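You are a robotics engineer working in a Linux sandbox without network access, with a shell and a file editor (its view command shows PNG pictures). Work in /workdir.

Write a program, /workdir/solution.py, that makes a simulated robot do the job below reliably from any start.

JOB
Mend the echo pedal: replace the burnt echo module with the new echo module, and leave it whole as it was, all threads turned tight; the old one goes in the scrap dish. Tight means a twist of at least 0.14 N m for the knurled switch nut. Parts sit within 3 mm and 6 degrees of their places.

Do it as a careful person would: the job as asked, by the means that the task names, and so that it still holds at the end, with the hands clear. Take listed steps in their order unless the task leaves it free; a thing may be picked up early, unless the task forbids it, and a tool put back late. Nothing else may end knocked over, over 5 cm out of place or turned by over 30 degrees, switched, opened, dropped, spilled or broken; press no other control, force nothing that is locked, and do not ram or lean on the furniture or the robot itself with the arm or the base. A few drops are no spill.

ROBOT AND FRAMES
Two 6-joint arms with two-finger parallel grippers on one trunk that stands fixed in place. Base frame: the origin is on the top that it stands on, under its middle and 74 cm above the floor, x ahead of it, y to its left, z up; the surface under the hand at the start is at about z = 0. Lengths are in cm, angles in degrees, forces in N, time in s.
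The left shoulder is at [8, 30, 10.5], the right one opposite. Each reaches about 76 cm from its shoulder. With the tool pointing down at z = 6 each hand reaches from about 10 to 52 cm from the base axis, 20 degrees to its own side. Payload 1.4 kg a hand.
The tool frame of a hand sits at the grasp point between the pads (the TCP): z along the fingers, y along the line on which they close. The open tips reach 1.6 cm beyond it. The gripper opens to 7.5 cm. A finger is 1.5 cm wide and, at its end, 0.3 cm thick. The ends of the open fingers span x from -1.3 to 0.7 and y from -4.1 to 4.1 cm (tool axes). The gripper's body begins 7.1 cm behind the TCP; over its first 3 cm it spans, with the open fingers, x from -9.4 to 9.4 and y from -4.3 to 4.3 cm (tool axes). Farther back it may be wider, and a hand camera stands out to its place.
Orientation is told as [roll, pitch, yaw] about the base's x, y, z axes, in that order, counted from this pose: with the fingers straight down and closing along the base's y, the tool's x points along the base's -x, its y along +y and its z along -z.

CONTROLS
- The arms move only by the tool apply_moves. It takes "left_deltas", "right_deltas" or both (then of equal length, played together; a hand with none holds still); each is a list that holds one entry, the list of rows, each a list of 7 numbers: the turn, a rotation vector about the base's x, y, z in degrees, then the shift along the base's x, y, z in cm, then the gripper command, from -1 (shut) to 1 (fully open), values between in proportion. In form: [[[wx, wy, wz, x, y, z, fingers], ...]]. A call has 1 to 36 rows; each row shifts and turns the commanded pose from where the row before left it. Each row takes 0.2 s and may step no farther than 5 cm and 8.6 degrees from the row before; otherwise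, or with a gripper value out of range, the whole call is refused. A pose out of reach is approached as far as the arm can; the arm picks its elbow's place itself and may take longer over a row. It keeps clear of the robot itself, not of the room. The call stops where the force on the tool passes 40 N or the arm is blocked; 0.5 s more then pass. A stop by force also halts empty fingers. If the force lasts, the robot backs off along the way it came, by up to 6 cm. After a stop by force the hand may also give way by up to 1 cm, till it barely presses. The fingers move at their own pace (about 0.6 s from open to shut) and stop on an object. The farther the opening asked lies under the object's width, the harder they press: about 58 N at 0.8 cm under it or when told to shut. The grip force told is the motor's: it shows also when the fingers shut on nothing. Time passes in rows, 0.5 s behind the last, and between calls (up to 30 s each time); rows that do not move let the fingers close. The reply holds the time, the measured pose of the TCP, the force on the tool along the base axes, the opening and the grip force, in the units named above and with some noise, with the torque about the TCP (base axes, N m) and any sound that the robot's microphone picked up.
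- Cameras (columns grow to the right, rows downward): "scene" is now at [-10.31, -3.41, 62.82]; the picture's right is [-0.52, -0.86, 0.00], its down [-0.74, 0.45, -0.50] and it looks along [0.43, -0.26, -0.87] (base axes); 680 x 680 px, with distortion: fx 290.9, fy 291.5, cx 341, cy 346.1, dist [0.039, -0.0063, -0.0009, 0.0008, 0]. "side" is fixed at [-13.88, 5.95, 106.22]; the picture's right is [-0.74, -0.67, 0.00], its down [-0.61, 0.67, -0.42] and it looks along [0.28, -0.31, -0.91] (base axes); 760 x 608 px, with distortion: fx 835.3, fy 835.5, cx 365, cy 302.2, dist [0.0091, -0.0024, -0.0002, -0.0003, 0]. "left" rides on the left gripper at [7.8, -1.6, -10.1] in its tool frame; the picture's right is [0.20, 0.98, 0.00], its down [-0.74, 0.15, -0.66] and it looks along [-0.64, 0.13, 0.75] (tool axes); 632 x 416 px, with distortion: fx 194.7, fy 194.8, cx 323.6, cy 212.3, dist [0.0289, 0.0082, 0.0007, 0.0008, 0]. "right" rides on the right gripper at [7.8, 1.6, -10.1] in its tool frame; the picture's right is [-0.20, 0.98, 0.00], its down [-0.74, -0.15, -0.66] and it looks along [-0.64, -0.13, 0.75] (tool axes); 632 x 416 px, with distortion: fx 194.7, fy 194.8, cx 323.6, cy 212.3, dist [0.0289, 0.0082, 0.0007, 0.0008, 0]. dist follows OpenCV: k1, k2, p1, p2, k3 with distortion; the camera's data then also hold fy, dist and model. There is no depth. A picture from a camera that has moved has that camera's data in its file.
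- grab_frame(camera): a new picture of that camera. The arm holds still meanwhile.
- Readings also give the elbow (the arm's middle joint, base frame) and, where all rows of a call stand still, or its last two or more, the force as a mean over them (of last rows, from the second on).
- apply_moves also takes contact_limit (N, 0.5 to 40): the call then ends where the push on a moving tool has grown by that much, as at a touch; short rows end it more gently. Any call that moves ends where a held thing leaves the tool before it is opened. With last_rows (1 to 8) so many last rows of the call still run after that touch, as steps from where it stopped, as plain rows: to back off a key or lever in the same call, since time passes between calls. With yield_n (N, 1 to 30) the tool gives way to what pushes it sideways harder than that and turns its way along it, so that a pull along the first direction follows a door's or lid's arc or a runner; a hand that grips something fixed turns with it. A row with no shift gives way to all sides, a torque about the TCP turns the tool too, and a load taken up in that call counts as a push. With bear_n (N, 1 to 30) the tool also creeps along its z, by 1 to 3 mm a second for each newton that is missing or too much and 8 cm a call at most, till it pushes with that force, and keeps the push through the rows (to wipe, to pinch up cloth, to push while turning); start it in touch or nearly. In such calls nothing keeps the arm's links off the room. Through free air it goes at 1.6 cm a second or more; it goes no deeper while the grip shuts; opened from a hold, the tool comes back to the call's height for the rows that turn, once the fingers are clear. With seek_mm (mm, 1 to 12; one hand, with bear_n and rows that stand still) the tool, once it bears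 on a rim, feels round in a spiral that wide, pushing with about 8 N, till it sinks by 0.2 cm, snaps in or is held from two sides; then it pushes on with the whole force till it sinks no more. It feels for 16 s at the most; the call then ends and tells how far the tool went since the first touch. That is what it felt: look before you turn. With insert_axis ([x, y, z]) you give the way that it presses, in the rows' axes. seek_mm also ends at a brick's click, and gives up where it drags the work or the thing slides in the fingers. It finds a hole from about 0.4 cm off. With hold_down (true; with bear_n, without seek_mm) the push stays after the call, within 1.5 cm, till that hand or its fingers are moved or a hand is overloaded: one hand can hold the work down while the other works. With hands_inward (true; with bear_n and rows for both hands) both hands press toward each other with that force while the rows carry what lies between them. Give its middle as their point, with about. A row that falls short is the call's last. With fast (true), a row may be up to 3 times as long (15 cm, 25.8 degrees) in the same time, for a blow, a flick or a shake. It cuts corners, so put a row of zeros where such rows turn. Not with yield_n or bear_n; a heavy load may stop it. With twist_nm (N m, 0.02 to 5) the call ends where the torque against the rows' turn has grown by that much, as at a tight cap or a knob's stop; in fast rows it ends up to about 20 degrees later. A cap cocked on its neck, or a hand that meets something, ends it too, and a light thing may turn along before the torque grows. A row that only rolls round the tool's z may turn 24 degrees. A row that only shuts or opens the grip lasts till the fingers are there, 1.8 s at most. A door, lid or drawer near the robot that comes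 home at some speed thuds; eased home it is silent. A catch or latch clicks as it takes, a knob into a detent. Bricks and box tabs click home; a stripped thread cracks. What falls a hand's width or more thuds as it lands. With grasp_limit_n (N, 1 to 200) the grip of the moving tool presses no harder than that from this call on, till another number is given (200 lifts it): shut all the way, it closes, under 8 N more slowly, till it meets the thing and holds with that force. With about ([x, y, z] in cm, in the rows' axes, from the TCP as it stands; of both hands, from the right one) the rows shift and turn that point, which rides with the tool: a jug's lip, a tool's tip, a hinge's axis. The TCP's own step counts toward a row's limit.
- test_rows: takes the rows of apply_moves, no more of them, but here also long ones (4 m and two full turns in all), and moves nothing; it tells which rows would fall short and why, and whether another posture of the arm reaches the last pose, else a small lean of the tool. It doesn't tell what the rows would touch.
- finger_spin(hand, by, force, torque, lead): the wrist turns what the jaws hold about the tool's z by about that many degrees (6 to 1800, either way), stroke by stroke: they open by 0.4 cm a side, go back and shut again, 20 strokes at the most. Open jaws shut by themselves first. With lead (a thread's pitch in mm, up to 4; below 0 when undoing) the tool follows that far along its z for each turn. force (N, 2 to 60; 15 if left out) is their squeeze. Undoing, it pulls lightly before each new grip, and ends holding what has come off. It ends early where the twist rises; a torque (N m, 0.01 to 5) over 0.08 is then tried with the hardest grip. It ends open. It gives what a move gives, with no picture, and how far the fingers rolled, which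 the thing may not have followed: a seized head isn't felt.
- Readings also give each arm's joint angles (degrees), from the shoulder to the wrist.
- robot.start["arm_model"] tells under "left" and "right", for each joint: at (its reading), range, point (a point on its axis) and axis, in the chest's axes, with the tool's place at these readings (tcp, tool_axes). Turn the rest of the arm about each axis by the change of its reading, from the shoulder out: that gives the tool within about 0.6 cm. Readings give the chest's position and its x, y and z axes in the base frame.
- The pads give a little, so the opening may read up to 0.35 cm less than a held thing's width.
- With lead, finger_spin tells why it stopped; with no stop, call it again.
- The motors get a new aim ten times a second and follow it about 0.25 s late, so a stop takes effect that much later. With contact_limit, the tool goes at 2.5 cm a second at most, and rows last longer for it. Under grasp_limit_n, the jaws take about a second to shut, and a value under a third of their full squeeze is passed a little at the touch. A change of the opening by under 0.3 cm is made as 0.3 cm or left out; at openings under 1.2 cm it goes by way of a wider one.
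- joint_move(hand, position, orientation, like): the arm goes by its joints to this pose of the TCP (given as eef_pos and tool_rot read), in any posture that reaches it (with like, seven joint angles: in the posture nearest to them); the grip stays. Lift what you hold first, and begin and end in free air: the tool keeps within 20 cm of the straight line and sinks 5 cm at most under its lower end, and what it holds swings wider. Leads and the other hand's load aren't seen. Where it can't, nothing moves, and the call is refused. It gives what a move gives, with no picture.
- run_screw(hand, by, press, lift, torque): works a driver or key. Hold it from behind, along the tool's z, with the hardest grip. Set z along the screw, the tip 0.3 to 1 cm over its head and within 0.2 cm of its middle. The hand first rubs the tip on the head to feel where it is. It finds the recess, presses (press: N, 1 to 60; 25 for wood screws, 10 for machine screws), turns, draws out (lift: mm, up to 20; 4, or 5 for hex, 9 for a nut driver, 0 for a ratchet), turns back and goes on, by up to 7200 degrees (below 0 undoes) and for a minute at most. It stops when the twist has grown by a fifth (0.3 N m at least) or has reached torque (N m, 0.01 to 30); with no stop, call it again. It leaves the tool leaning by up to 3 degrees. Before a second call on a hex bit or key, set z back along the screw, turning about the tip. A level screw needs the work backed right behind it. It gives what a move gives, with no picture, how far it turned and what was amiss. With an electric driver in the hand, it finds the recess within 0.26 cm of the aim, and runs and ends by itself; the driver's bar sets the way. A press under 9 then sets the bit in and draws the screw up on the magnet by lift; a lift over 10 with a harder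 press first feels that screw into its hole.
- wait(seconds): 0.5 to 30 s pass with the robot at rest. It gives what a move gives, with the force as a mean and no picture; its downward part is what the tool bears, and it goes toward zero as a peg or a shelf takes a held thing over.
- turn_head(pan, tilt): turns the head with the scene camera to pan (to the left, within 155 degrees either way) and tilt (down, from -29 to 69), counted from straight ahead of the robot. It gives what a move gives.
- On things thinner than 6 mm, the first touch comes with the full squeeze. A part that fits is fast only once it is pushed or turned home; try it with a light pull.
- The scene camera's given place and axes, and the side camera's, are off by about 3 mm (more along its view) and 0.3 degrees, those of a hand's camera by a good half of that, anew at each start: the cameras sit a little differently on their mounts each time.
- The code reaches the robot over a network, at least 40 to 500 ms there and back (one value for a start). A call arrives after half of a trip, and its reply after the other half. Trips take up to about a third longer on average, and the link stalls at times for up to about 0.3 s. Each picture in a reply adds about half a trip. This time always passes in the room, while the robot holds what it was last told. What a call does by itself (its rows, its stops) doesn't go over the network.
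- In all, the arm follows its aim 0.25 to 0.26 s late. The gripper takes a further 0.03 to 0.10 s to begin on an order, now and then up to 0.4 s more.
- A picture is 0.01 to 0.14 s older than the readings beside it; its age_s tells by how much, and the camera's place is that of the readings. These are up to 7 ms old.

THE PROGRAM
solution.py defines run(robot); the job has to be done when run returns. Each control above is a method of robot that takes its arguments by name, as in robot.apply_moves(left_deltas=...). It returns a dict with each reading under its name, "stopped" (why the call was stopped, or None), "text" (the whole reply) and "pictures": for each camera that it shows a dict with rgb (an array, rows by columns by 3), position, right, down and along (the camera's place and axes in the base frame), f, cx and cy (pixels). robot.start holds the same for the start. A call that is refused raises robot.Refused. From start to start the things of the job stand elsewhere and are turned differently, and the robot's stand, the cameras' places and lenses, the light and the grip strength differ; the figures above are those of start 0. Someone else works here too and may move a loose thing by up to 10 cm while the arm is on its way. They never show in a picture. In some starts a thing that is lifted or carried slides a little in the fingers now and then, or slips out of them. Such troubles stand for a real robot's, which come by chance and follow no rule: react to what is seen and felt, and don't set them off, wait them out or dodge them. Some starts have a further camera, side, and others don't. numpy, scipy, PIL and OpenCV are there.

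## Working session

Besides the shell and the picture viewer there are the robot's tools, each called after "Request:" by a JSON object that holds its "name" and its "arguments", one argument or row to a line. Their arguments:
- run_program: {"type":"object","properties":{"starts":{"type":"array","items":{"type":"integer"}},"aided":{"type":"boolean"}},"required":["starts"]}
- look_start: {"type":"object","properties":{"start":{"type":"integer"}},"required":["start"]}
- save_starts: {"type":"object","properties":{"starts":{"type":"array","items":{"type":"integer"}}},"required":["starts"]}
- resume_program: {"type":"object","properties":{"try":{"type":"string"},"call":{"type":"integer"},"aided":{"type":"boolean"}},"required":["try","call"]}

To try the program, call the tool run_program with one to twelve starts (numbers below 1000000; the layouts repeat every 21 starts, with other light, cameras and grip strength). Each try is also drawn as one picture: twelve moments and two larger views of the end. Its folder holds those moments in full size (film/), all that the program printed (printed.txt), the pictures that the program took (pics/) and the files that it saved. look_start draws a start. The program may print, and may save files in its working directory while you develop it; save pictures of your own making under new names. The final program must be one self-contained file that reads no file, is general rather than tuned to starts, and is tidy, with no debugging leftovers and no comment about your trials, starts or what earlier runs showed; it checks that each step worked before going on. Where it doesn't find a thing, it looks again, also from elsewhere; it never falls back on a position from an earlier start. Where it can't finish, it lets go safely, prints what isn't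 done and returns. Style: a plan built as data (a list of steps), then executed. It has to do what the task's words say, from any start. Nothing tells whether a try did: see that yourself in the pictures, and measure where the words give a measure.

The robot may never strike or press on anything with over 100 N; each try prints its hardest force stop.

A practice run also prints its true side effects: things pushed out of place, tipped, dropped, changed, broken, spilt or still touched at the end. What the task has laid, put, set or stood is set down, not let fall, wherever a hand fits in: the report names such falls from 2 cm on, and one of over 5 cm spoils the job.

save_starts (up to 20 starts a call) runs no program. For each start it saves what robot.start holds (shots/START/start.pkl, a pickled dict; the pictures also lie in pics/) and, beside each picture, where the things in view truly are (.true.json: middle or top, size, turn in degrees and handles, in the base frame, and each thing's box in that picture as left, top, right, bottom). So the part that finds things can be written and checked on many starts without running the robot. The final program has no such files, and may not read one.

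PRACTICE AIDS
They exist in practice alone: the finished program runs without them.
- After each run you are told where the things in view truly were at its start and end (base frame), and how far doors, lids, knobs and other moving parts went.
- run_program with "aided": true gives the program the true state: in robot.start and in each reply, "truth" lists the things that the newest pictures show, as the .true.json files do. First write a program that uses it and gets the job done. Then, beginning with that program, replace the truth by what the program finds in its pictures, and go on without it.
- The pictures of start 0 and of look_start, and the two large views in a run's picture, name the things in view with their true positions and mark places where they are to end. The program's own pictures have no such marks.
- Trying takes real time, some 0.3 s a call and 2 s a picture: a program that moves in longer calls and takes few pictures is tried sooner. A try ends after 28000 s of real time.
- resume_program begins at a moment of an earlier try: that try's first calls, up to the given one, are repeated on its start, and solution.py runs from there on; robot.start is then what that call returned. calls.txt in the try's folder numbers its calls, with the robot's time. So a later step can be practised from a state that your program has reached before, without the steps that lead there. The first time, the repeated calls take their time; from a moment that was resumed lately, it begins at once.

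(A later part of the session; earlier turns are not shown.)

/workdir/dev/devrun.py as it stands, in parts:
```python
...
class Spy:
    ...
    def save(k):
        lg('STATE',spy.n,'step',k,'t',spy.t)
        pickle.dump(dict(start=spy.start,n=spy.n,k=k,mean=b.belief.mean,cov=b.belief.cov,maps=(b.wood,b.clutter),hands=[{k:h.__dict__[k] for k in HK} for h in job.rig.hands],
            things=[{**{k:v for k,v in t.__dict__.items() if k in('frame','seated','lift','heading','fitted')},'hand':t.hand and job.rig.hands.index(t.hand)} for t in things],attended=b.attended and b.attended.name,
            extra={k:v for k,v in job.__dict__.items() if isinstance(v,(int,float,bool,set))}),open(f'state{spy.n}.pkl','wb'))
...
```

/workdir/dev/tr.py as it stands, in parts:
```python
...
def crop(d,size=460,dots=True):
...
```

```bash
cd /workdir && cat src/f_bench.py
```

```text
from e_rig import *

# ---------------------------------------------------------------- the bench: looking, finding and free room

CELL, GRID_CORNER = 0.25, np.array([1.0, -62.0])
GRID = stack(*np.meshgrid(np.arange(180), np.arange(496), indexing="ij")) * CELL + GRID_CORNER
CLUTTER_HEIGHTS = ((0.0, 5.0), (3.0, 10.0))
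LOOSE_SPREAD = spread_of(0.5, 0.5, 0.02, 0.3, 0.3, 8.0)
GRIP_SPREAD = spread_of(0.1, 0.03, 0.03, 0.5, 1.0, 1.0)
LEEWAYS = dict(pedal=((0.02, 0.02, 0.1), (0.3, 0.3, 2.0), (1.5, 1.5, 8.0)),
               loose=((0.02, 0.02, 0, 0, 0, 0.5), (1.0, 1.0, 0, 0, 0, 10.0)),
               held=((0.03, 0.03, 0.02, 0.3, 0.3, 0.3), (0.25, 0.25, 0.25, 5.0, 5.0, 3.0)))
WEAK_MATCH, FAIR_MATCH, GOOD_MATCH = 0.36, 0.48, 0.74
SEAT_SPREAD = spread_of(0.04, 0.04, 0.3, 0.3, 0.3, 0.3)
LIFT_SPREAD = spread_of(0.6, 0.6, 0.15, 1.0, 0.7, 2.5)
JOSTLE_SPREAD = spread_of(0.25, 0.25, 1.5)
FIXED_CAMERA_SPREAD = spread_of(1.0, 1.0, 0.5, 0.5, 0.5, 6.0)


def cells(points):
    index = np.round((points[..., :2] - GRID_CORNER) / CELL).astype(int)
    return tuple(np.moveaxis(np.clip(index, 0, np.array(GRID.shape[:2]) - 1), -1, 0))


def distances(mask):
    """For each cell, the distance (cm) to the nearest one of the mask."""
    return np.minimum(cv2.distanceTransform((~mask).astype(np.uint8), cv2.DIST_L2, 5), 400) * CELL


class Sight:
    """A picture, with the arms as they stood in it."""

    def __init__(self, rig, name, picture=None):
        self.view = View(picture or rig.call("grab_frame", camera=name)["pictures"][name])
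        self.hand = next((hand for hand in rig.hands if hand.side == name), None)
        others = [hand for hand in rig.hands if hand is not self.hand]
        self.arms = Balls(np.vstack([hand.link.beads(hand.tool, hand.width) for hand in others]))
        if self.hand:
            self.hand.arrive(self.view.told @ inv(self.hand.told_mount))
            self.hand.fit_mount(self.view)
            self.fingers = [(solid, inv(self.hand.mount), 0.12) for solid in gripper(self.hand.width)]

    @property
    def camera(self):
        return self.hand.tool @ self.hand.mount if self.hand else self.view.told


class Bench:
    def __init__(self, rig):
        self.rig, self.belief, self.parts = rig, rig.belief, make_parts()
        self.pedal, self.leaflet = Pedal(self.parts), Leaflet()
        self.spares, self.scrap = Dish("spares dish", (-0.37, 0.55, 0.22)), Dish("scrap dish", (0.37, 0.29, 0.2))
        self.dishes = [self.spares, self.scrap]
        self.fixtures = blocks_of([Prism(circle(5.5), 0, 4), Prism(circle(3.6), 0, 14)])
        for hand in rig.hands:
            foot = hand.link.base[:2]
            self.fixtures += blocks_of([Prism(circle(4.2, foot), 0, 8), Prism(rounded(7.4, 20.5, at=foot), 0, 1.5)])
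        self.attended, self.charted = None, []
        self.chart()

    # what stands where

    def frame_of(self, thing):
        if thing is self.pedal:
            return None if thing.frame is None else flat(*np.insert(self.belief.mean[PEDAL], 2, 0))
        if thing.hand:
            return thing.hand.tool @ thing.frame
        if thing.seated and self.pedal.frame is not None:
            return raised(self.frame_of(self.pedal) @ thing.seat, thing.lift)
        return None if thing.seated else thing.frame

    def obstacles(self, without=()):
        """The frame and the blocks of each thing that stands on the table."""
        things = [self.leaflet, self.pedal, *self.dishes] + [part for part in self.parts.values() if not part.hand]
        known = [(self.frame_of(thing), thing.blocks) for thing in things if thing not in without]
        return [(np.eye(4), self.fixtures)] + [entry for entry in known if entry[0] is not None]

    def room(self, beads, without=()):
        """Each sphere's distance, up to 4 cm, from the table and all that is on it."""
        points, radii = beads[..., :3].reshape(-1, 3), beads[..., 3].ravel()
        over = [np.hypot(aside[cells(points)], np.maximum(points[:, 2] - top, 0)) for aside, top in self.clutter]
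        room = np.minimum(np.min([points[:, 2], *over], 0) - radii, 4.0)
        for frame, blocks in self.obstacles(without):
            local, corners = carry(inv(frame), points), np.vstack([block.corners for block in blocks])
            outside = np.maximum(corners.min(0) - local, local - corners.max(0)).max(1)
            near = np.flatnonzero(outside - radii < room)
            for block in blocks if len(near) else ():
                room[near] = np.minimum(room[near], block.distance(local[near]) - radii[near])
        return room.reshape(beads.shape[:-1])

    def floors(self, thing):
        """The heights at which a thing may have come to lie: on the table, or a small one on the cover."""
        cover = self.parts["cover"]
        if thing.size[0] > cover.size[1] or cover.hand or self.frame_of(cover) is None:
            return [0.0]
        return [0.0, self.frame_of(cover)[2, 3] + cover.size[2]]

    def support(self, thing, frame):
        """The height of what a thing stands on that seems to be at a frame."""
        floor = min(self.floors(thing), key=lambda floor: abs(floor - frame[2, 3]))
        in_dish = isinstance(thing, Part) and any(dish.holds(frame) for dish in self.dishes)
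        return floor or DISH_FLOOR * in_dish

    # looking

    def blockers(self, sight, thing=None, grow=0.0):
        """What may hide a thing in a sight."""
        back, own = inv(sight.camera), [thing]
        own += [part for part in self.parts.values() if part.seated and thing is self.pedal]
        found = [(sight.arms, back, 0.3 + grow)]
        found += [(block, back @ frame, grow) for frame, blocks in self.obstacles(own) for block in blocks]
        for held in [part for part in self.parts.values() if part.hand and part is not thing]:
            found += [(block, back @ self.frame_of(held), 0.1) for block in held.blocks]
        return found + (sight.fingers if sight.hand else [])

    def survey_map(self, sight, height, thing=None, grow=0.0):
        """The table's cells as a sight shows them at a height: tints against the wood's, and which are seen."""
        points = carry(inv(sight.camera), stack(*np.moveaxis(GRID, -1, 0), height))
        pixels = sight.view.project(points)
        coarse = points[::2, ::2]
        seen = unhidden(coarse.reshape(-1, 3), self.blockers(sight, thing, grow)).reshape(coarse.shape[:2])
        seen = seen.repeat(2, 0).repeat(2, 1) & sight.view.inside(pixels) & (points[..., 2] > 0.4 * norm(points, -1))
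        tints = sight.view.tints(pixels)[..., :2]
        wood = seen & (norm(tints - WOOD, -1) < 0.25) & (GRID[..., 0] < 30)
        return tints - (np.median(tints[wood], 0) if wood.sum() > 200 else WOOD), seen

    def chart(self, *sights):
        """Maps what these and the earlier sights of a fixed camera show of bare table and of other people's things,
        which are taken to be higher away from their edges."""
        self.wood, known = np.zeros((2,) + GRID.shape[:2], bool)
        self.charted += sights
        for sight in self.charted:
            tints, seen = self.survey_map(sight, 0.0, grow=0.8)
            self.wood |= seen & (norm(cv2.GaussianBlur(tints, (0, 0), 1.0), -1) < 0.13)
            known |= seen
        clutter = cv2.morphologyEx((known & ~self.wood).astype(np.uint8), cv2.MORPH_OPEN, np.ones((7, 7), np.uint8))
        inside = distances((clutter == 0) | (GRID[..., 0] < 12))
        self.clutter = [(distances(inside > depth), top) for depth, top in CLUTTER_HEIGHTS]

    def likenesses(self, sight, thing, floor):
        """Fits of a thing's edges wherever a sight shows a patch of its colour and size at a height."""
        tints, seen = self.survey_map(sight, floor + 0.8 * thing.size[2], thing)
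        mask = seen & (norm(tints - thing.tint[:2], -1) < thing.tint[2])
        if floor:
            on_cover = carry(inv(self.frame_of(self.parts["cover"])), stack(*np.moveaxis(GRID, -1, 0), 0))
            mask &= np.all(np.abs(on_cover[..., :2]) < self.parts["cover"].size[:2] / 2 + 1.5, -1)
        patches = cv2.morphologyEx(mask.astype(np.uint8), cv2.MORPH_CLOSE, np.ones((3, 3), np.uint8))
        count, labels = cv2.connectedComponents(patches)
        shares = np.bincount(labels.ravel(), minlength=count)[1:] * CELL ** 2 / thing.size[:2].prod()
        back, blockers, fits = inv(sight.camera), self.blockers(sight, thing), []
        spread = FIXED_CAMERA_SPREAD + (spread_of(0, 0, 0.5, 2, 2, 0) if sight.hand else 0)
        for label in [k + 1 for k in np.argsort(np.abs(np.log(shares)))[:4] if 0.3 < shares[k] < 3.5]:
            (x, y), (length, width), yaw = cv2.minAreaRect(GRID[labels == label].astype(np.float32))
            yaws = yaw + 90 * (width > length) + np.arange(0, 360, 90 if np.ptp(thing.size[:2]) < 3 else 180)
            yaws = [yaw for yaw in yaws if thing.heading is None or abs(wrap(yaw - thing.heading)) <= 90]
            for yaw in yaws[:1] if thing.round else yaws:
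                frame = back @ flat(x, y, self.support(thing, flat(x, y, floor)), yaw)
                fits.append(search(sight.view, thing.shape, frame, 0.7 + 0.12 * thing.size[0],
                                   0 if thing.round else 20, spread, blockers, 2))
        top = stack(*np.meshgrid(*[np.linspace(-0.4, 0.4, 7)] * 2), 0).reshape(-1, 3) * thing.size

        def credible(fit, frame):
            faint = thing is self.parts["burnt module"] and self.scrap.holds(frame, 1.0)
            return (fit.match > (FAIR_MATCH if faint else 0.65) and self.in_view(fit, thing) > 0.55
                    and mask[cells(carry(frame, top))].mean() > 0.3 and not self.taken(frame, thing))

        return [fit for fit in fits if credible(fit, sight.camera @ fit.frame)]

    def spot(self, sight, thing):
        """Looks all over a sight for a thing. A dish near a part is placed by the same sight."""
        fits = [fit for floor in self.floors(thing) for fit in self.likenesses(sight, thing, floor)]
        log("spot", thing.name, [(f.match, f.seen, (sight.camera @ f.frame)[:3, 3]) for f in fits])  # dev
        if fits:
            frame = sight.camera @ max(fits, key=lambda fit: fit.match * fit.seen).frame
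            for dish in self.dishes:
                if isinstance(thing, Part) and dish.holds(frame, -3.0):
                    self.spot(sight, dish)
            self.put(thing, frame)

    def spot_on_seat(self, sight, part):
        """Tells whether a near sight shows a lost part on its seat."""
        pedal = self.frame_of(self.pedal)
        if sight.hand and pedal is not None and norm(gap(pedal @ part.seat, sight.camera)[:3]) < 22:
            self.reseat(part, True)
            if not (self.see(sight, self.pedal) and self.gauge(sight, part, GOOD_MATCH - 0.1)):
                self.reseat(part, False)
        return part.seated

    def taken(self, frame, thing):
        """Tells whether another thing of about its size is known to stand where a thing seems to be."""
        others = [self.frame_of(other) for other in [self.pedal, *self.parts.values()]
                  if other is not thing and not other.hand and 0.4 < other.size[0] / thing.size[0] < 2.5]
        return any(other is not None and norm(other[:2, 3] - frame[:2, 3]) < 1.6 for other in others)

    def spot_leaflet(self, sight):
        """Looks for the leaflet along the far side of the table, or round the place where it stood."""
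        back, blockers, stood = inv(sight.camera), self.blockers(sight, self.leaflet), self.leaflet.frame
        starts = [flat(42, y, 0, -90) for y in range(-40, 41, 10)]
        if stood is not None:
            starts = [stood @ flat(x, y) for x in (-7, 0, 7) for y in (-5, 0, 5)]
        fit = max((search(sight.view, self.leaflet.shape, back @ start, (6, 8), 20, FIXED_CAMERA_SPREAD, blockers)
                   for start in starts), key=lambda fit: fit.match * np.sqrt(fit.seen))
        log("leaflet", fit.match, fit.seen, self.in_view(fit, self.leaflet), (sight.camera @ fit.frame)[:3, 3])  # dev
        sure = fit.match > 0.8 and self.in_view(fit, self.leaflet) > 0.5
        if sure or (stood is None and fit.match > 0.55):
            self.put(self.leaflet, sight.camera @ fit.frame)

    @staticmethod
    def in_view(fit, thing):
        return fit.seen / max(visible_edges(thing.shape, fit.frame)[2].sum(), 1)

    def put(self, thing, frame):
        thing.frame, thing.heading = flat(*frame[:2, 3], self.support(thing, frame), yaw_of(frame)), yaw_of(frame)
        if thing is self.pedal:
            self.belief.mean[PEDAL] = *frame[:2, 3], yaw_of(frame)
            self.belief.recast(PEDAL, 0, spread_of(0.6, 0.6, 2.0))

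    def slopes_of(self, thing):
        """How a thing's frame steps, in its own axes, with each entry of the belief."""
        frame, slopes = self.frame_of(thing), np.zeros((6, STATES))
        if thing is self.pedal or thing.seated:
            slopes[:2, PEDAL] = np.c_[frame[:2, :2].T, [0, 0 if thing is self.pedal else np.radians(thing.seat[0, 3])]]
            slopes[5, PEDAL] = 0, 0, 1
            return slopes
        slopes[:, PART] = np.eye(6)
        return slopes + thing.hand.slopes(frame) if thing.hand else slopes

    def attend(self, part, spread):
        """Makes a loose part the one whose place the belief holds."""
        self.attended = part
        self.belief.recast(PART, 0, spread)

    def see(self, sight, thing):
        """Seeks the pedal or the attended part in a hand's picture, ever farther from where it is expected, and
        learns from that where it and the hands are; tells whether it was found."""
        frame, slots = self.frame_of(thing), PEDAL if thing is self.pedal else PART
        slopes = self.slopes_of(thing) - sight.hand.slopes(frame)
        expected, blockers = inv(sight.camera) @ frame, self.blockers(sight, thing)
        kind = "pedal" if thing is self.pedal else "held" if thing.hand else "loose"
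        best, merit = None, WEAK_MATCH if kind == "loose" and not thing.wide else FAIR_MATCH
        for level, sigmas in enumerate(LEEWAYS[kind]):
            cov = self.belief.cov.copy()
            cov[slots, slots] += spread_of(*np.minimum(sigmas, 0.5 if thing.round and thing.hand else 99))
            spread = slopes @ cov @ slopes.T + FLOOR_SPREAD
            fit = locate(sight.view, thing.shape, expected, spread, blockers, not thing.round)
            step = own_gap(fit.frame, expected)
            surprise = step @ np.linalg.solve(spread, step)
            log("measure", sight.hand.side, thing.name, fit.match, int(fit.seen), surprise, step, np.sqrt(np.diag(spread)))  # dev
            trace(sight, thing, fit, blockers)  # dev
            if fit.match - 0.07 * level > merit and fit.seen > 5 * thing.size[0] and surprise < 45:
                best, merit = (cov, spread, step, fit.information / 3), fit.match - 0.07 * level
            if merit > GOOD_MATCH:
                break
        if best:
            self.belief.cov = best[0]
            self.belief.learn(slopes, *best[1:])
            if self.attended:
                self.attended.frame = self.attended.frame @ nudge(np.eye(4), self.belief.mean[PART])
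            self.belief.mean[PART] = 0
            if thing.pointed:
                thing.frame = thing.frame @ flat(yaw=self.askew(sight, thing) or 0.0)
        return bool(best)

    def askew(self, sight, knob):
        """By how much a knob's pointer is turned from where it is thought to point; None if it does not show."""
        return pointer_yaw(sight.view, inv(sight.camera) @ self.frame_of(knob), 0.1 if knob.hand else 0.0)

    def gauge(self, sight, part, least_match=FAIR_MATCH):
        """Measures how high a part stands on its seat; tells whether it is there."""
        seat = inv(sight.camera) @ self.frame_of(self.pedal) @ part.seat
        fit = max((fit_edges(sight.view, part.shape, seat @ flat(z=lift), SEAT_SPREAD, self.blockers(sight, part),
                             (3, 2, 2)) for lift in np.arange(0, part.entry, 0.25)), key=lambda fit: fit.match)
        log("gauge", part.name, fit.match, fit.seen, own_gap(fit.frame, seat), "was", part.lift)  # dev
        trace(sight, part, fit, self.blockers(sight, part))  # dev
        if fit.match > least_match:
            self.reseat(part, True, max(own_gap(fit.frame, seat)[2], 0.0))
        return fit.match > least_match

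    def stays_down(self, sight, part, rise):
        """Tells whether the pedal has stayed on the table, rather than risen or tipped with a lifted part."""
        frame, x = inv(sight.camera) @ self.frame_of(self.pedal), part.seat[0, 3]
        heel = -8.0 if x > -1 else 8.0
        tipped = flat(heel) @ pose(rotation=turn((0, np.degrees(rise / (heel - x)), 0))) @ flat(-heel)
        blockers = self.blockers(sight, self.pedal)
        fit = max((locate(sight.view, self.pedal.shape, frame @ way, LIFT_SPREAD, blockers, True)
                   for way in (np.eye(4), tipped, flat(z=rise))), key=lambda fit: fit.match)
        log("pedal lift", rise, fit.match, carry(inv(frame) @ fit.frame, (x, 0, 0)))  # dev
        return carry(inv(frame) @ fit.frame, (x, 0, 0))[2] < rise / 2 if fit.match > FAIR_MATCH else rise > 1.5

    # changes

    def jostle(self):
        """Notes that a push or pull may have shifted the pedal."""
        self.belief.cov[PEDAL, PEDAL] += JOSTLE_SPREAD

    def attach(self, part, hand, grasp):
        """Notes that the fingers have shut on a part, which centres it and lays it along the pads."""
        frame = self.frame_of(part)
        axes = np.kron(np.eye(2), turn((0, 0, yaw_of(grasp) - 180)))
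        kept = axes @ np.diag([1, 0, 1, 0, 1, len(part.spans) > 4]) @ axes.T
        self.belief.recast(PART, kept @ (self.slopes_of(part) - hand.slopes(frame)), axes @ GRIP_SPREAD @ axes.T)
        part.frame = inv(grasp) @ nudge(np.eye(4), kept @ own_gap(inv(hand.tool) @ frame, inv(grasp)))
        part.hand, hand.part, self.attended = hand, part, part
        self.reseat(part, False)

    def detach(self, part, seated=False):
        frame = self.frame_of(part)
        self.put(part, frame)
        part.hand.part, part.hand, self.attended = None, None, None
        self.reseat(part, seated, max(frame[2, 3] - part.seat[2, 3], 0.0))

    def lose(self, thing):
        """Notes that a thing's place is no longer known."""
        if self.frame_of(thing) is not None:
            thing.heading = yaw_of(self.frame_of(thing))
        if thing.hand:
            self.detach(thing)
        elif thing.seated:
            self.reseat(thing, False)
        thing.frame, self.attended = None, None if thing is self.attended else self.attended

    def doubt(self, part):
        """Lets a loose part be sought anew."""
        if not part.seated:
            self.lose(part)

    def reseat(self, part, seated, lift=0.0):
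        part.seated, part.lift, part.fitted = seated, lift, part.fitted and seated
        self.pedal.assemble()
```

```bash
cd /workdir && cat runs/056_start192/printed.txt; echo; cat runs/056_start200/printed.txt; ls runs/056_start192/pics | grep scene.png | tr '\n' ' '; echo; tail -n 40 runs/056_start192/calls.txt; ls runs/056_start200/pics | grep png | tail -n 70 | tr '\n' ' '
```

```text
plug_in: the knob 1 is not where it was
plug_in: no hand can take the knob 1
plug_in: no hand can take the knob 1
plug_in: no hand can take the knob 1
plug_in: the right hand did not get to its goal
plug_in: no hand can take the knob 1
plug_in: no hand can take the knob 1
plug_in: no hand can take the knob 1
plug_in: no hand can take the knob 1
plug_in: no hand can take the knob 1
Not done: put knob 1 on; put knob 2 on; put knob 3 on; take the hands clear

pull_off: the pedal has been moved
plug_in: the left hand did not get to its goal
fit: the cover is not where it was
plug_in: the knob 2 is not where it was
plug_in: the knob 3 is not where it was
plug_in: the knob 3 is not where it was
plug_in: the right hand did not get to its goal
The pedal is mended and the burnt module is in the scrap dish.
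000_scene.png 002_scene.png 010_scene.png 011_scene.png 016_scene.png 021_scene.png 034_scene.png 035_scene.png 049_scene.png 050_scene.png 051_scene.png 104_scene.png 157_scene.png 211_scene.png 410_scene.png 446_scene.png 494_scene.png 553_scene.png 599_scene.png 960_scene.png 966_scene.png 969_scene.png 972_scene.png 975_scene.png 984_scene.png 986_scene.png 989_scene.png 992_scene.png 995_scene.png 998_scene.png 
906 1505.0 s apply_moves
907 1509.2 s apply_moves
908 1509.5 s grab_frame
909 1511.5 s apply_moves
910 1511.8 s grab_frame
911 1515.5 s grab_frame
912 1518.3 s apply_moves
913 1518.5 s grab_frame
914 1522.5 s grab_frame
915 1525.1 s apply_moves
916 1525.3 s grab_frame
917 1529.2 s grab_frame
918 1532.0 s apply_moves
919 1532.2 s grab_frame
920 1536.2 s grab_frame
921 1539.5 s apply_moves
922 1539.8 s grab_frame
923 1541.8 s apply_moves
924 1542.8 s apply_moves
925 1543.8 s apply_moves
926 1544.7 s apply_moves
927 1546.9 s apply_moves
928 1547.2 s grab_frame
929 1553.0 s apply_moves
930 1553.2 s grab_frame
931 1557.3 s grab_frame
932 1560.1 s apply_moves
933 1560.4 s grab_frame
934 1564.7 s grab_frame
935 1567.3 s apply_moves
936 1567.5 s grab_frame
937 1571.3 s grab_frame
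938 1574.0 s apply_moves
939 1574.3 s grab_frame
940 1577.9 s grab_frame
941 1580.5 s apply_moves
942 1580.8 s grab_frame
943 1586.5 s apply_moves
944 1592.0 s apply_moves
945 1593.6 s apply_moves
717_right.png 719_right.png 727_right.png 729_right.png 737_right.png 739_right.png 745_right.png 747_right.png 754_right.png 756_right.png 764_right.png 766_right.png 774_right.png 776_right.png 784_right.png 786_right.png 793_right.png 795_right.png 802_right.png 804_right.png 810_right.png 812_right.png 821_right.png 823_right.png 830_right.png 832_right.png 839_right.png 841_right.png 857_right.png 861_scene.png 865_left.png 869_left.png 874_left.png 880_left.png 882_left.png 885_left.png 888_left.png 896_left.png 900_left.png 902_left.png 907_left.png 914_left.png 917_left.png 918_scene.png 920_left.png 922_scene.png 923_left.png 924_scene.png 925_side.png 928_left.png 931_left.png 936_left.png 941_left.png 948_left.png 950_left.png 953_left.png 956_left.png 963_left.png 968_left.png 972_left.png 974_left.png 977_left.png 985_left.png 987_left.png 988_scene.png 990_left.png 992_scene.png 993_left.png 994_scene.png 997_left.png 
```

```bash
cd /workdir && cat src/e_rig.py src/b_arm.py
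```

```text
from d_things import *

# ---------------------------------------------------------------- the robot and what is known of its errors

PLAY = 0.3
PEDAL, PART, STATES = slice(26, 29), slice(29, 35), 35
FLOOR_SPREAD = spread_of(0.02, 0.02, 0.02, 0.12, 0.12, 0.12)


class Belief:
    """A Kalman estimate: for each arm six steady joint errors, six from play and the tool's length,
    then the pedal's x, y and yaw, then a step of the part that is being handled, in its own axes."""

    def __init__(self):
        self.mean = np.zeros(STATES)
        self.cov = spread_of(*([1.8] * 6 + [PLAY] * 6 + [0.25]) * 2, *[1.0] * 9)
        self.mean[[12, 25]] = -0.25

    def drift(self, slots, travel):
        """Joints that travel lose their play's state, and their steady errors wander a little."""
        keep = np.ones(STATES)
        keep[slots[6:12]] = np.exp(-travel / 6)
        self.mean *= keep
        self.cov *= np.outer(keep, keep)
        self.cov[slots[:12], slots[:12]] += np.r_[0.0008 * travel, PLAY ** 2 * (1 - keep[slots[6:12]] ** 2)]

    def recast(self, slots, slopes, spread):
        """Lets the errors of some entries follow from all by slopes, with a spread of their own on top."""
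        change = np.eye(STATES)
        change[slots] = slopes
        self.cov = change @ self.cov @ change.T
        self.cov[slots, slots] += spread

    def learn(self, slopes, spread, step, information):
        cross = self.cov @ slopes.T
        self.mean += cross @ np.linalg.solve(spread, step)
        self.cov -= cross @ information @ np.linalg.solve(np.eye(6) + spread @ information, cross.T)
        self.cov = (self.cov + self.cov.T) / 2


class Hand:
    """read: the tool's pose by the motors; sent: where they aim; command: the same without the lead that sag and
    friction take up; tool: where it is thought to be; snags: poses at which the present step has gone wrong."""

    def __init__(self, rig, side, first_slot, start):
        self.rig, self.side, self.slots = rig, side, np.arange(first_slot, first_slot + 13)
        chest = pose(start["chest position"], np.array(start["chest axes"], float).T)
        self.link = Linkage(start["arm_model"][side], chest)
        self.read, self.part, self.duty, self.snags = None, None, None, []
        self.note(start)
        self.command, self.sent, self.opening = self.read, pose(self.read[:3, 3], DOWN), self.width
        self.told_mount = inv(self.read) @ View(start["pictures"][side]).told
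        self.mount, self.mounts = self.told_mount, []

    def note(self, reply):
        angles = Rotation.from_euler("xyz", reply[self.side + "_tool_rot"], degrees=True)
        self.arrive(pose(reply[self.side + "_eef_pos"], angles.as_matrix() @ DOWN))
        self.width = reply[self.side + "_width"]
        self.force = np.array(reply.get(self.side + "_mean force", reply[self.side + "_force"]))
        self.moment = np.array(reply[self.side + "_moment"])

    def arrive(self, read):
        if self.read is not None:
            self.rig.belief.drift(self.slots, np.maximum(np.abs(self.link.angles_to(read, self.read)) - 0.1, 0))
        self.read = read

    def true(self, read):
        errors = self.rig.belief.mean[self.slots]
        return self.link.bend(read, errors[:6] + errors[6:12]) @ pose((0, 0, errors[12]))

    def aim(self, tool):
        errors = self.rig.belief.mean[self.slots]
        return self.link.bend(tool @ pose((0, 0, -errors[12])), -errors[:6] - errors[6:12])

    @property
    def tool(self):
        return self.true(self.read)

    def slopes(self, frame):
        """How a frame that rides on the tool steps, in its own axes, with each entry of the belief."""
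        tool, out = self.tool, np.zeros((6, STATES))
        jacobian = self.link.jacobian(tool)
        steps = np.column_stack([jacobian, jacobian, np.r_[tool[:3, 2], 0, 0, 0]])
        steps[:3] += np.cross(np.radians(steps[3:].T), frame[:3, 3] - tool[:3, 3]).T
        out[:, self.slots] = np.kron(np.eye(2), frame[:3, :3].T) @ steps
        return out

    def beads(self, tools=None, width=None):
        """The arm and what it holds as spheres."""
        tools = self.tool if tools is None else tools
        beads = self.link.beads(tools, self.width if width is None else width)
        return np.concatenate([beads, placed(tools @ self.part.frame, self.part.beads)], -2) if self.part else beads

    def fit_mount(self, view):
        """Finds the camera's place on the hand from the outline of the empty, open fingers."""
        if self.part is None and self.opening > 2.4 and self.width > self.opening - 0.2 and len(self.mounts) < 7:
            fit = fit_edges(view, finger_lines(self.width), inv(self.mount), spread_of(0.3, 0.3, 0.3, 0.1, 0.1, 0.1),
                            reaches=(8, 6, 4, 3, 2, 2), expected=inv(self.told_mount))
            log("mount", self.side, fit.match, gap(inv(fit.frame), self.told_mount))  # dev
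            if fit.match > 0.75:
                self.mounts.append(gap(inv(fit.frame), self.told_mount))
                self.mount = nudge(self.told_mount, np.median(self.mounts, 0))

    def follow(self, aims, **limits):
        """Leads the command through poses, mostly one row each; tells if "twist" or "reach" ended that early."""
        lead, rows, sent = self.link.angles_to(self.sent, self.command), [], [self.sent]
        for aim in self.link.bend(np.array(aims), lead):
            step = gap(aim, sent[-1])
            count = 1 + int(max(norm(step[:3]) / 4.5, norm(step[3:]) / 8.4))
            rows += [[*map(float, step[[3, 4, 5, 0, 1, 2]] / count), float(min(self.opening / 3.75 - 1, 1))]] * count
            sent += list(nudge(sent[-1], np.outer(np.arange(1, count + 1) / count, step)))
        for first in range(0, len(rows), 36):
            reply = self.rig.call("apply_moves", **{self.side + "_deltas": [rows[first:first + 36]]}, **limits)
            if reply["stopped"] and limits and "torque" in reply["stopped"]:
                return "twist"
            if reply["stopped"]:
                raise Trouble(f"the {self.side} hand was {reply['stopped']}")
            short = re.search(r"out of reach.*?row (\d+).*?short by ([\d.]+) cm and ([\d.]+)", reply["text"])
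            last = min(first + (int(short[1]) if short else 36), len(rows))
            back = gap(sent[last - 1], sent[last])
            lack = float(short[2]) + float(short[3]) / 3 if short else 0.0
            self.sent = nudge(sent[last], back * min(lack / (norm(back[:3]) + norm(back[3:]) / 3 + 0.01), 1))
            self.command = self.link.bend(self.sent, -lead)
            if short:
                return "reach"
        return None

    def expect_at(self, goal, tolerance):
        self.command, left = self.read, gap(goal, self.tool)
        if tolerance > 2 and norm(left[:3]) > 1.5: log("leftover", self.side, tolerance, left)  # dev
        if norm(left[:3]) > tolerance or norm(left[3:]) > 5 + 4 * tolerance:
            raise NoWay(f"the {self.side} hand did not get to its goal")

    def glide(self, goals, pace=2.5):
        """Moves through free air along straight lines to true poses, at pace cm a row. On a long way it halts
        once before the end, to allow for the arm's sag there."""
        corners = np.array([self.link.coordinates(tool) for tool in [self.true(self.command), *goals]])
        points = []
        for a, b in zip(corners, corners[1:]):
            count = int(np.ceil(max(norm(b[:3] - a[:3]) / pace, (norm(b[3:5] - a[3:5]) + abs(b[5] - a[5])) / 7.5)))
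            points += list(np.linspace(a, b, count + 1)[1:])
        if norm(corners[-1, :3] - corners[0, :3]) > 20:
            self.follow(self.aim(tool_at(points[:-4])))
            self.expect_at(tool_at(points[-5]), 5.0)
            points = points[-4:]
        if points:
            self.follow(self.aim(tool_at(points)))
        self.expect_at(goals[-1], 3.0)

    def settle(self, goal, tolerance=0.05, rounds=4):
        """Works off what is left between the tool and a goal in free air."""
        for _ in range(rounds):
            step = gap(self.aim(goal), self.read)
            if norm(step[:3]) < tolerance and norm(step[3:]) < 14 * tolerance + 0.2:
                break
            self.shift(0.85 * step, int(max(norm(step[:3]) / 1.0, norm(step[3:]) / 5)) + 1)
            self.command = self.read
        log("settled", self.side, gap(goal, self.tool), "lag", self.link.angles_to(self.sent, self.read))  # dev
        self.expect_at(goal, 1.0)

    def shift(self, step, rows=1):
        """Steps the command on, wherever the tool is; for moves in touch with something."""
        step = np.r_[step, np.zeros(6 - len(step))]
        self.follow(nudge(self.command, np.outer(np.arange(1, rows + 1) / rows, step)))

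    def drag(self, goal):
        """Draws what the fingers hold along the table to a goal, and stops pulling."""
        for _ in range(6):
            step = gap(self.aim(goal), self.read)
            log("drag", step, gap(self.command, self.read), self.force)  # dev
            if norm(step[:2]) < 0.3:
                break
            self.shift(0.75 * step, 8)
        self.ease()

    def ease(self):
        """Brings the command back to the tool, so that it no longer presses."""
        for slack in (0.4, 0.7, 0.7):
            lead = gap(self.read, self.command)
            if norm(lead[:3]) > slack or norm(lead[3:]) > 5:
                log("ease", self.side, lead)  # dev
                angles = self.link.angles_to(self.command, self.read)
                shares = np.linspace(1, 0, int(max(norm(lead[:3]) / 1.0, norm(lead[3:]) / 3)) + 2)[1:]
                self.follow([self.link.bend(self.read, share * angles) for share in shares])
        self.command = self.read

    def press(self, force):
        """Leads the command on so that the tool, which is in touch, pushes down with a force."""
        self.follow([self.link.lead_for(self.read, f) for f in [*np.arange(3, force, 2.5), force, force, force]])
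        if self.force[2] < force / 2:
            raise Trouble(f"the {self.side} hand does not press as it should")

    def touch_down(self, depth):
        """Goes down by about depth until something bears the tool; tells whether anything did."""
        self.shift((0, 0, -depth - 0.3), 2 + int(depth / 0.2))
        for _ in range(8):
            log("touch", self.side, gap(self.read, self.command), self.force)  # dev
            if self.read[2, 3] - self.command[2, 3] > 0.4:
                return True
            self.shift((0, 0, -0.3), 2)
        return False

    def rise(self, height):
        self.ease()
        self.shift((0, 0, height), 1 + int(height / 0.6))
        self.command = self.read

    def grip(self, opening):
        self.opening = opening
        self.follow([self.command])


class Rig:
    def __init__(self, robot):
        self.robot, self.belief = robot, Belief()
        self.hands = [Hand(self, side, 13 * k, robot.start) for k, side in enumerate(("left", "right"))]
        self.heard = ""

    def other(self, hand):
        return self.hands[hand is self.hands[0]]

    def call(self, control, **arguments):
        try:
            reply = getattr(self.robot, control)(**arguments)
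        except self.robot.Refused as refusal:
            raise Trouble(f"{control} was refused: {refusal}") from refusal
        if "left_eef_pos" in reply:
            for hand in self.hands:
                hand.note(reply)
                if reply["stopped"]:
                    hand.command = hand.sent = hand.read
        self.heard += "".join(line for line in reply["text"].splitlines() if line.startswith("heard"))
        return reply
from a_geo import *

# ---------------------------------------------------------------- the arms

TIP = 1.6
FINGER_BEADS = ([(x, 0.12, 1.35, 0.27) for x in (0.45, -0.3)] + [(x, 0.2, 0.65, 0.33) for x in (0.38, -0.3, -0.95)]
                + [(x, 0.28, -0.25, 0.45) for x in (0.28, -0.65, -1.6)]
                + [(x, 0.38, -1.4, 0.65) for x in (0.1, -1.2, -2.4)]
                + [(-0.5, 0.6, -3.0, 1.1), (-0.9, 1.2, -4.7, 1.5), (-3.3, 0.6, -4.0, 1.3), (-8.2, 0.7, -6.8, 1.7),
                   (-5.6, 0.6, -5.4, 1.3)])
BODY_BEADS = ([(x, y, -7.6, 1.7) for x in (-7.8, -5.5, -3.2, -1.0) for y in (-2.7, 0, 2.7)]
              + [(-4.4, 0, z, 3.1) for z in (-10.5, -13.5, -16.5)])
CAMERA_BEADS = [(7.8, -10.1, 2.0), (4.8, -11.2, 1.2), (2.0, -12.0, 1.2)]
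LINK_BEADS = [("motor", "cross", 2, 3.5), ("wrist", "cross", 2, 4.0), ("elbow", "wrist", 6, 4.2),
              ("elbow", "shoulder", 4, 4.6)]
SLIM_BEADS = 22
HULL_TRIM = np.repeat([0.15, -0.45, 0.5, -0.45, 0.6, -0.4], [SLIM_BEADS, 8, 5, 15, 4, 10])
MAST_BEADS = [(0, 0, 2.4, 6.2)] + [(3.1 - 0.35 * z, 0, z, 2.7) for z in range(7, 40, 3)]
JOINT_STIFFNESS = np.array([80.0, 80.0, 80.0, 10.0, 10.0, 10.0])


class Linkage:
    """Closed-form postures of one arm, with the link lengths of the robot's own model."""

    def __init__(self, model, chest):
        used = [0, 1, 3, 4, 5, 6]
        points = carry(chest, np.array(model["point"])[used])
        axes = unit(np.array(model["axis"])[used] @ chest[:3, :3].T)
        tool = chest @ pose(model["tcp"], Rotation.from_matrix(np.array(model["tool_axes"]).T).as_matrix())
        cross = points[5] + axes[5] * dot(points[4] - points[5], axes[5])
        self.base = np.r_[points[0, :2], points[1, 2]]
        self.outward = np.sign(self.base[1])
        self.stand = np.array(MAST_BEADS + [(self.base[0] + 0.4, side * self.base[1] + y, 3.0, 4.0)
                                            for side in (1, -1) for y in (-7.6, -3.8, 0, 3.8, 7.6)])
        self.lead = norm(points[1, :2] - points[0, :2])
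        self.upper, self.fore, self.drop = norm(np.diff([*points[1:4], cross], axis=0), 1)
        self.cross = carry(inv(tool), cross)
        at = np.array(model["at"])[used]
        self.zero = np.zeros(6)
        self.zero[1:4] = at[1:4] - self.posture(tool)["q"][1:4]
        self.range = np.array(model["range"])[used]
        self.range[[0, 4]] -= np.array([np.mean(self.range[0]), 90.0])[:, None]

    def posture(self, tools):
        """Joint angles, joint places and the reach left over (cm) for tool poses of any batch shape."""
        x, z = tools[..., :3, 0], tools[..., :3, 2]
        cross = tools[..., :3, :3] @ self.cross + tools[..., :3, 3]
        out = unit((cross - self.base) * [1, 1, 0])
        side = np.cross(UP, out)
        down = unit(z - side * dot(z, side)[..., None])
        ahead = np.cross(down, side)
        shoulder, wrist = self.base + self.lead * out, cross - self.drop * down
        span = norm(wrist - shoulder, -1)
        a, b = self.upper, self.fore
        lean = np.arctan2(dot(wrist - shoulder, out), (wrist - shoulder)[..., 2])
        lean = lean - np.arccos(np.clip((a * a + span ** 2 - b * b) / (2 * a * span), -1, 1))
        bend = np.arccos(np.clip((span ** 2 - a * a - b * b) / (2 * a * b), -1, 1))
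        pitch = np.arctan2(dot(down, out), down[..., 2]) % (2 * np.pi) - lean - bend
        roll = np.arctan2(dot(np.cross(-ahead, x), z), dot(-ahead, x))
        q = np.degrees(np.stack([np.arctan2(out[..., 1], out[..., 0]), lean, bend, pitch,
                                 np.arcsin(np.clip(dot(z, side), -1, 1)), roll], -1)) + self.zero
        elbow = shoulder + a * (np.sin(lean)[..., None] * out + np.cos(lean)[..., None] * UP)
        hinges = [(self.base, UP), (shoulder, side), (elbow, side), (wrist, side), (cross, ahead), (cross, z)]
        return dict(q=q, shoulder=shoulder, elbow=elbow, wrist=wrist, cross=cross, motor=cross + 6.3 * ahead,
                    hinges=hinges, spare=a + b - span)

    def bend(self, tools, angles):
        """Where the tool goes when each joint turns by its angle."""
        for (point, axis), angle in reversed(list(zip(self.posture(tools)["hinges"], angles))):
            tools = pose(point, turn(axis * angle)) @ pose(-point) @ tools
        return tools

    def angles_to(self, goal, tool):
        """The turns of the joints that bend one pose into another."""
        return self.posture(goal)["q"] - self.posture(tool)["q"]

    def jacobian(self, tool):
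        """Tool step (as for nudge) per degree of each joint."""
        return np.column_stack([np.r_[np.radians(np.cross(axis, tool[:3, 3] - point)), axis]
                                for point, axis in self.posture(tool)["hinges"]])

    def lead_for(self, tools, force):
        """Where the command has to lie for the soft joints to press the tool down with a force."""
        levers = [np.cross(axis, tools[..., :3, 3] - point)[..., 2:] for point, axis in self.posture(tools)["hinges"]]
        return self.bend(tools, [np.degrees(-force * lever / 100 / k) for lever, k in zip(levers, JOINT_STIFFNESS)])

    def beads(self, tools, width):
        """The arm as spheres (x, y, z, radius), from the fingertips on."""
        joints = self.posture(tools)
        fingers = np.array([(x, sign * y, z, r) for x, y, z, r in FINGER_BEADS for sign in (1, -1)])
        fingers = fingers + np.multiply.outer(width / 2, np.sign(fingers) * [0, 1, 0, 0])
        camera = [(x, -0.205 * x * self.outward, z, r) for x, z, r in CAMERA_BEADS]
        beads = [placed(tools, fingers), placed(tools, np.array(BODY_BEADS + camera))]
        for a, b, count, radius in LINK_BEADS:
            share = np.linspace(0, 1, count, endpoint=False)[:, None]
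            places = joints[a][..., None, :] * (1 - share) + joints[b][..., None, :] * share
            beads.append(stack(*np.moveaxis(places, -1, 0), radius))
        return np.concatenate(beads, -2)

    def hull(self, tools, width):
        """The spheres by which the robot keeps its commands clear of itself."""
        return self.beads(tools, width) + np.outer(HULL_TRIM, [0, 0, 0, 1])

    def freedom(self, tools):
        """How far (about degrees) the arm is from the end of a joint or of its reach, and from the robot's body."""
        joints, hull = self.posture(tools), self.hull(tools, 3.0)
        ends = np.minimum(joints["q"] - self.range[:, 0], self.range[:, 1] - joints["q"])
        shoulder, upper = joints["shoulder"], joints["elbow"] - joints["shoulder"]
        own = [(shoulder, 5.3), (0.35 * shoulder + 0.65 * self.base - 4.3 * UP, 5.3)]
        own += [(shoulder + share * upper, 4.4) for share in (0.2, 0.4, 0.6)]
        own = np.stack([stack(*np.moveaxis(place, -1, 0), radius) for place, radius in own], -2)
        body = np.minimum(bead_gap(hull[..., 20:-10, :], own), bead_gap(hull[..., :-4, :], self.stand))
        return np.minimum(np.minimum(ends.min(-1), 6 * joints["spare"] - 3), 6 * body)

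    def coordinates(self, tool):
        """Place, lean and spin of the tool; blending these never turns the wrist through its stop."""
        axis = np.cross(-UP, tool[:3, 2])
        lean = unit(axis) * np.degrees(np.arctan2(norm(axis), -tool[2, 2]))
        heading = self.posture(tool)["q"][0]
        spin = heading + wrap(yaw_of(turn(-lean) @ tool[:3, :3] @ DOWN) - heading)
        return np.r_[tool[:3, 3], lean[:2], spin]


def tool_at(coordinates):
    x, y, z, a, b, spin = np.moveaxis(np.asarray(coordinates, float), -1, 0)
    return pose(stack(x, y, z), turn(stack(a, b, 0)) @ turn(stack(0, 0, spin)) @ DOWN)


def placed(frames, beads):
    return stack(*np.moveaxis(carry(frames, beads[..., :3]), -1, 0), beads[..., 3])


def bead_gap(a, b):
    """The least gap between two sets of spheres."""
    a, b = a.astype(np.float32), b.astype(np.float32)
    square = (dot(a[..., :3], a[..., :3])[..., :, None] + dot(b[..., :3], b[..., :3])[..., None, :]
              - 2 * a[..., :3] @ np.swapaxes(b[..., :3], -1, -2))
    return (np.sqrt(np.maximum(square, 0)) - a[..., :, None, 3] - b[..., None, :, 3]).min((-1, -2))
```

```bash
cd /workdir && python - <<'E'
from PIL import Image
import glob
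d='runs/056_start192/pics/'
names=['211_scene.png','599_scene.png','960_scene.png','966_scene.png']
ims=[Image.open(d+n).crop((140,200,680,620)).resize((810,630)) for n in names]
W=Image.new('RGB',(1620,1260))
for k,i in enumerate(ims): W.paste(i,((k%2)*810,(k//2)*630))
W.save('tmp/v192.png')
import os
fs=sorted(glob.glob('runs/056_start200/pics/*.png'),key=lambda f:int(os.path.basename(f).split('_')[0]))
print([os.path.basename(f) for f in fs if 480<int(os.path.basename(f).split('_')[0])<680])
E
```

```text
['481_left.png', '486_left.png', '493_left.png', '497_left.png', '501_scene.png', '502_left.png', '504_left.png', '507_left.png', '510_left.png', '517_left.png', '521_left.png', '526_right.png', '529_right.png', '539_right.png', '540_scene.png', '543_right.png', '545_scene.png', '546_right.png', '547_scene.png', '552_left.png', '555_left.png', '560_left.png', '567_left.png', '569_left.png', '573_left.png', '576_left.png', '583_left.png', '591_left.png', '595_left.png', '596_scene.png', '601_right.png', '605_right.png', '610_right.png', '615_right.png', '617_right.png', '620_right.png', '623_right.png', '632_right.png', '637_right.png', '642_left.png', '645_left.png', '655_right.png', '657_right.png', '665_right.png', '667_right.png', '674_right.png', '676_right.png']
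```

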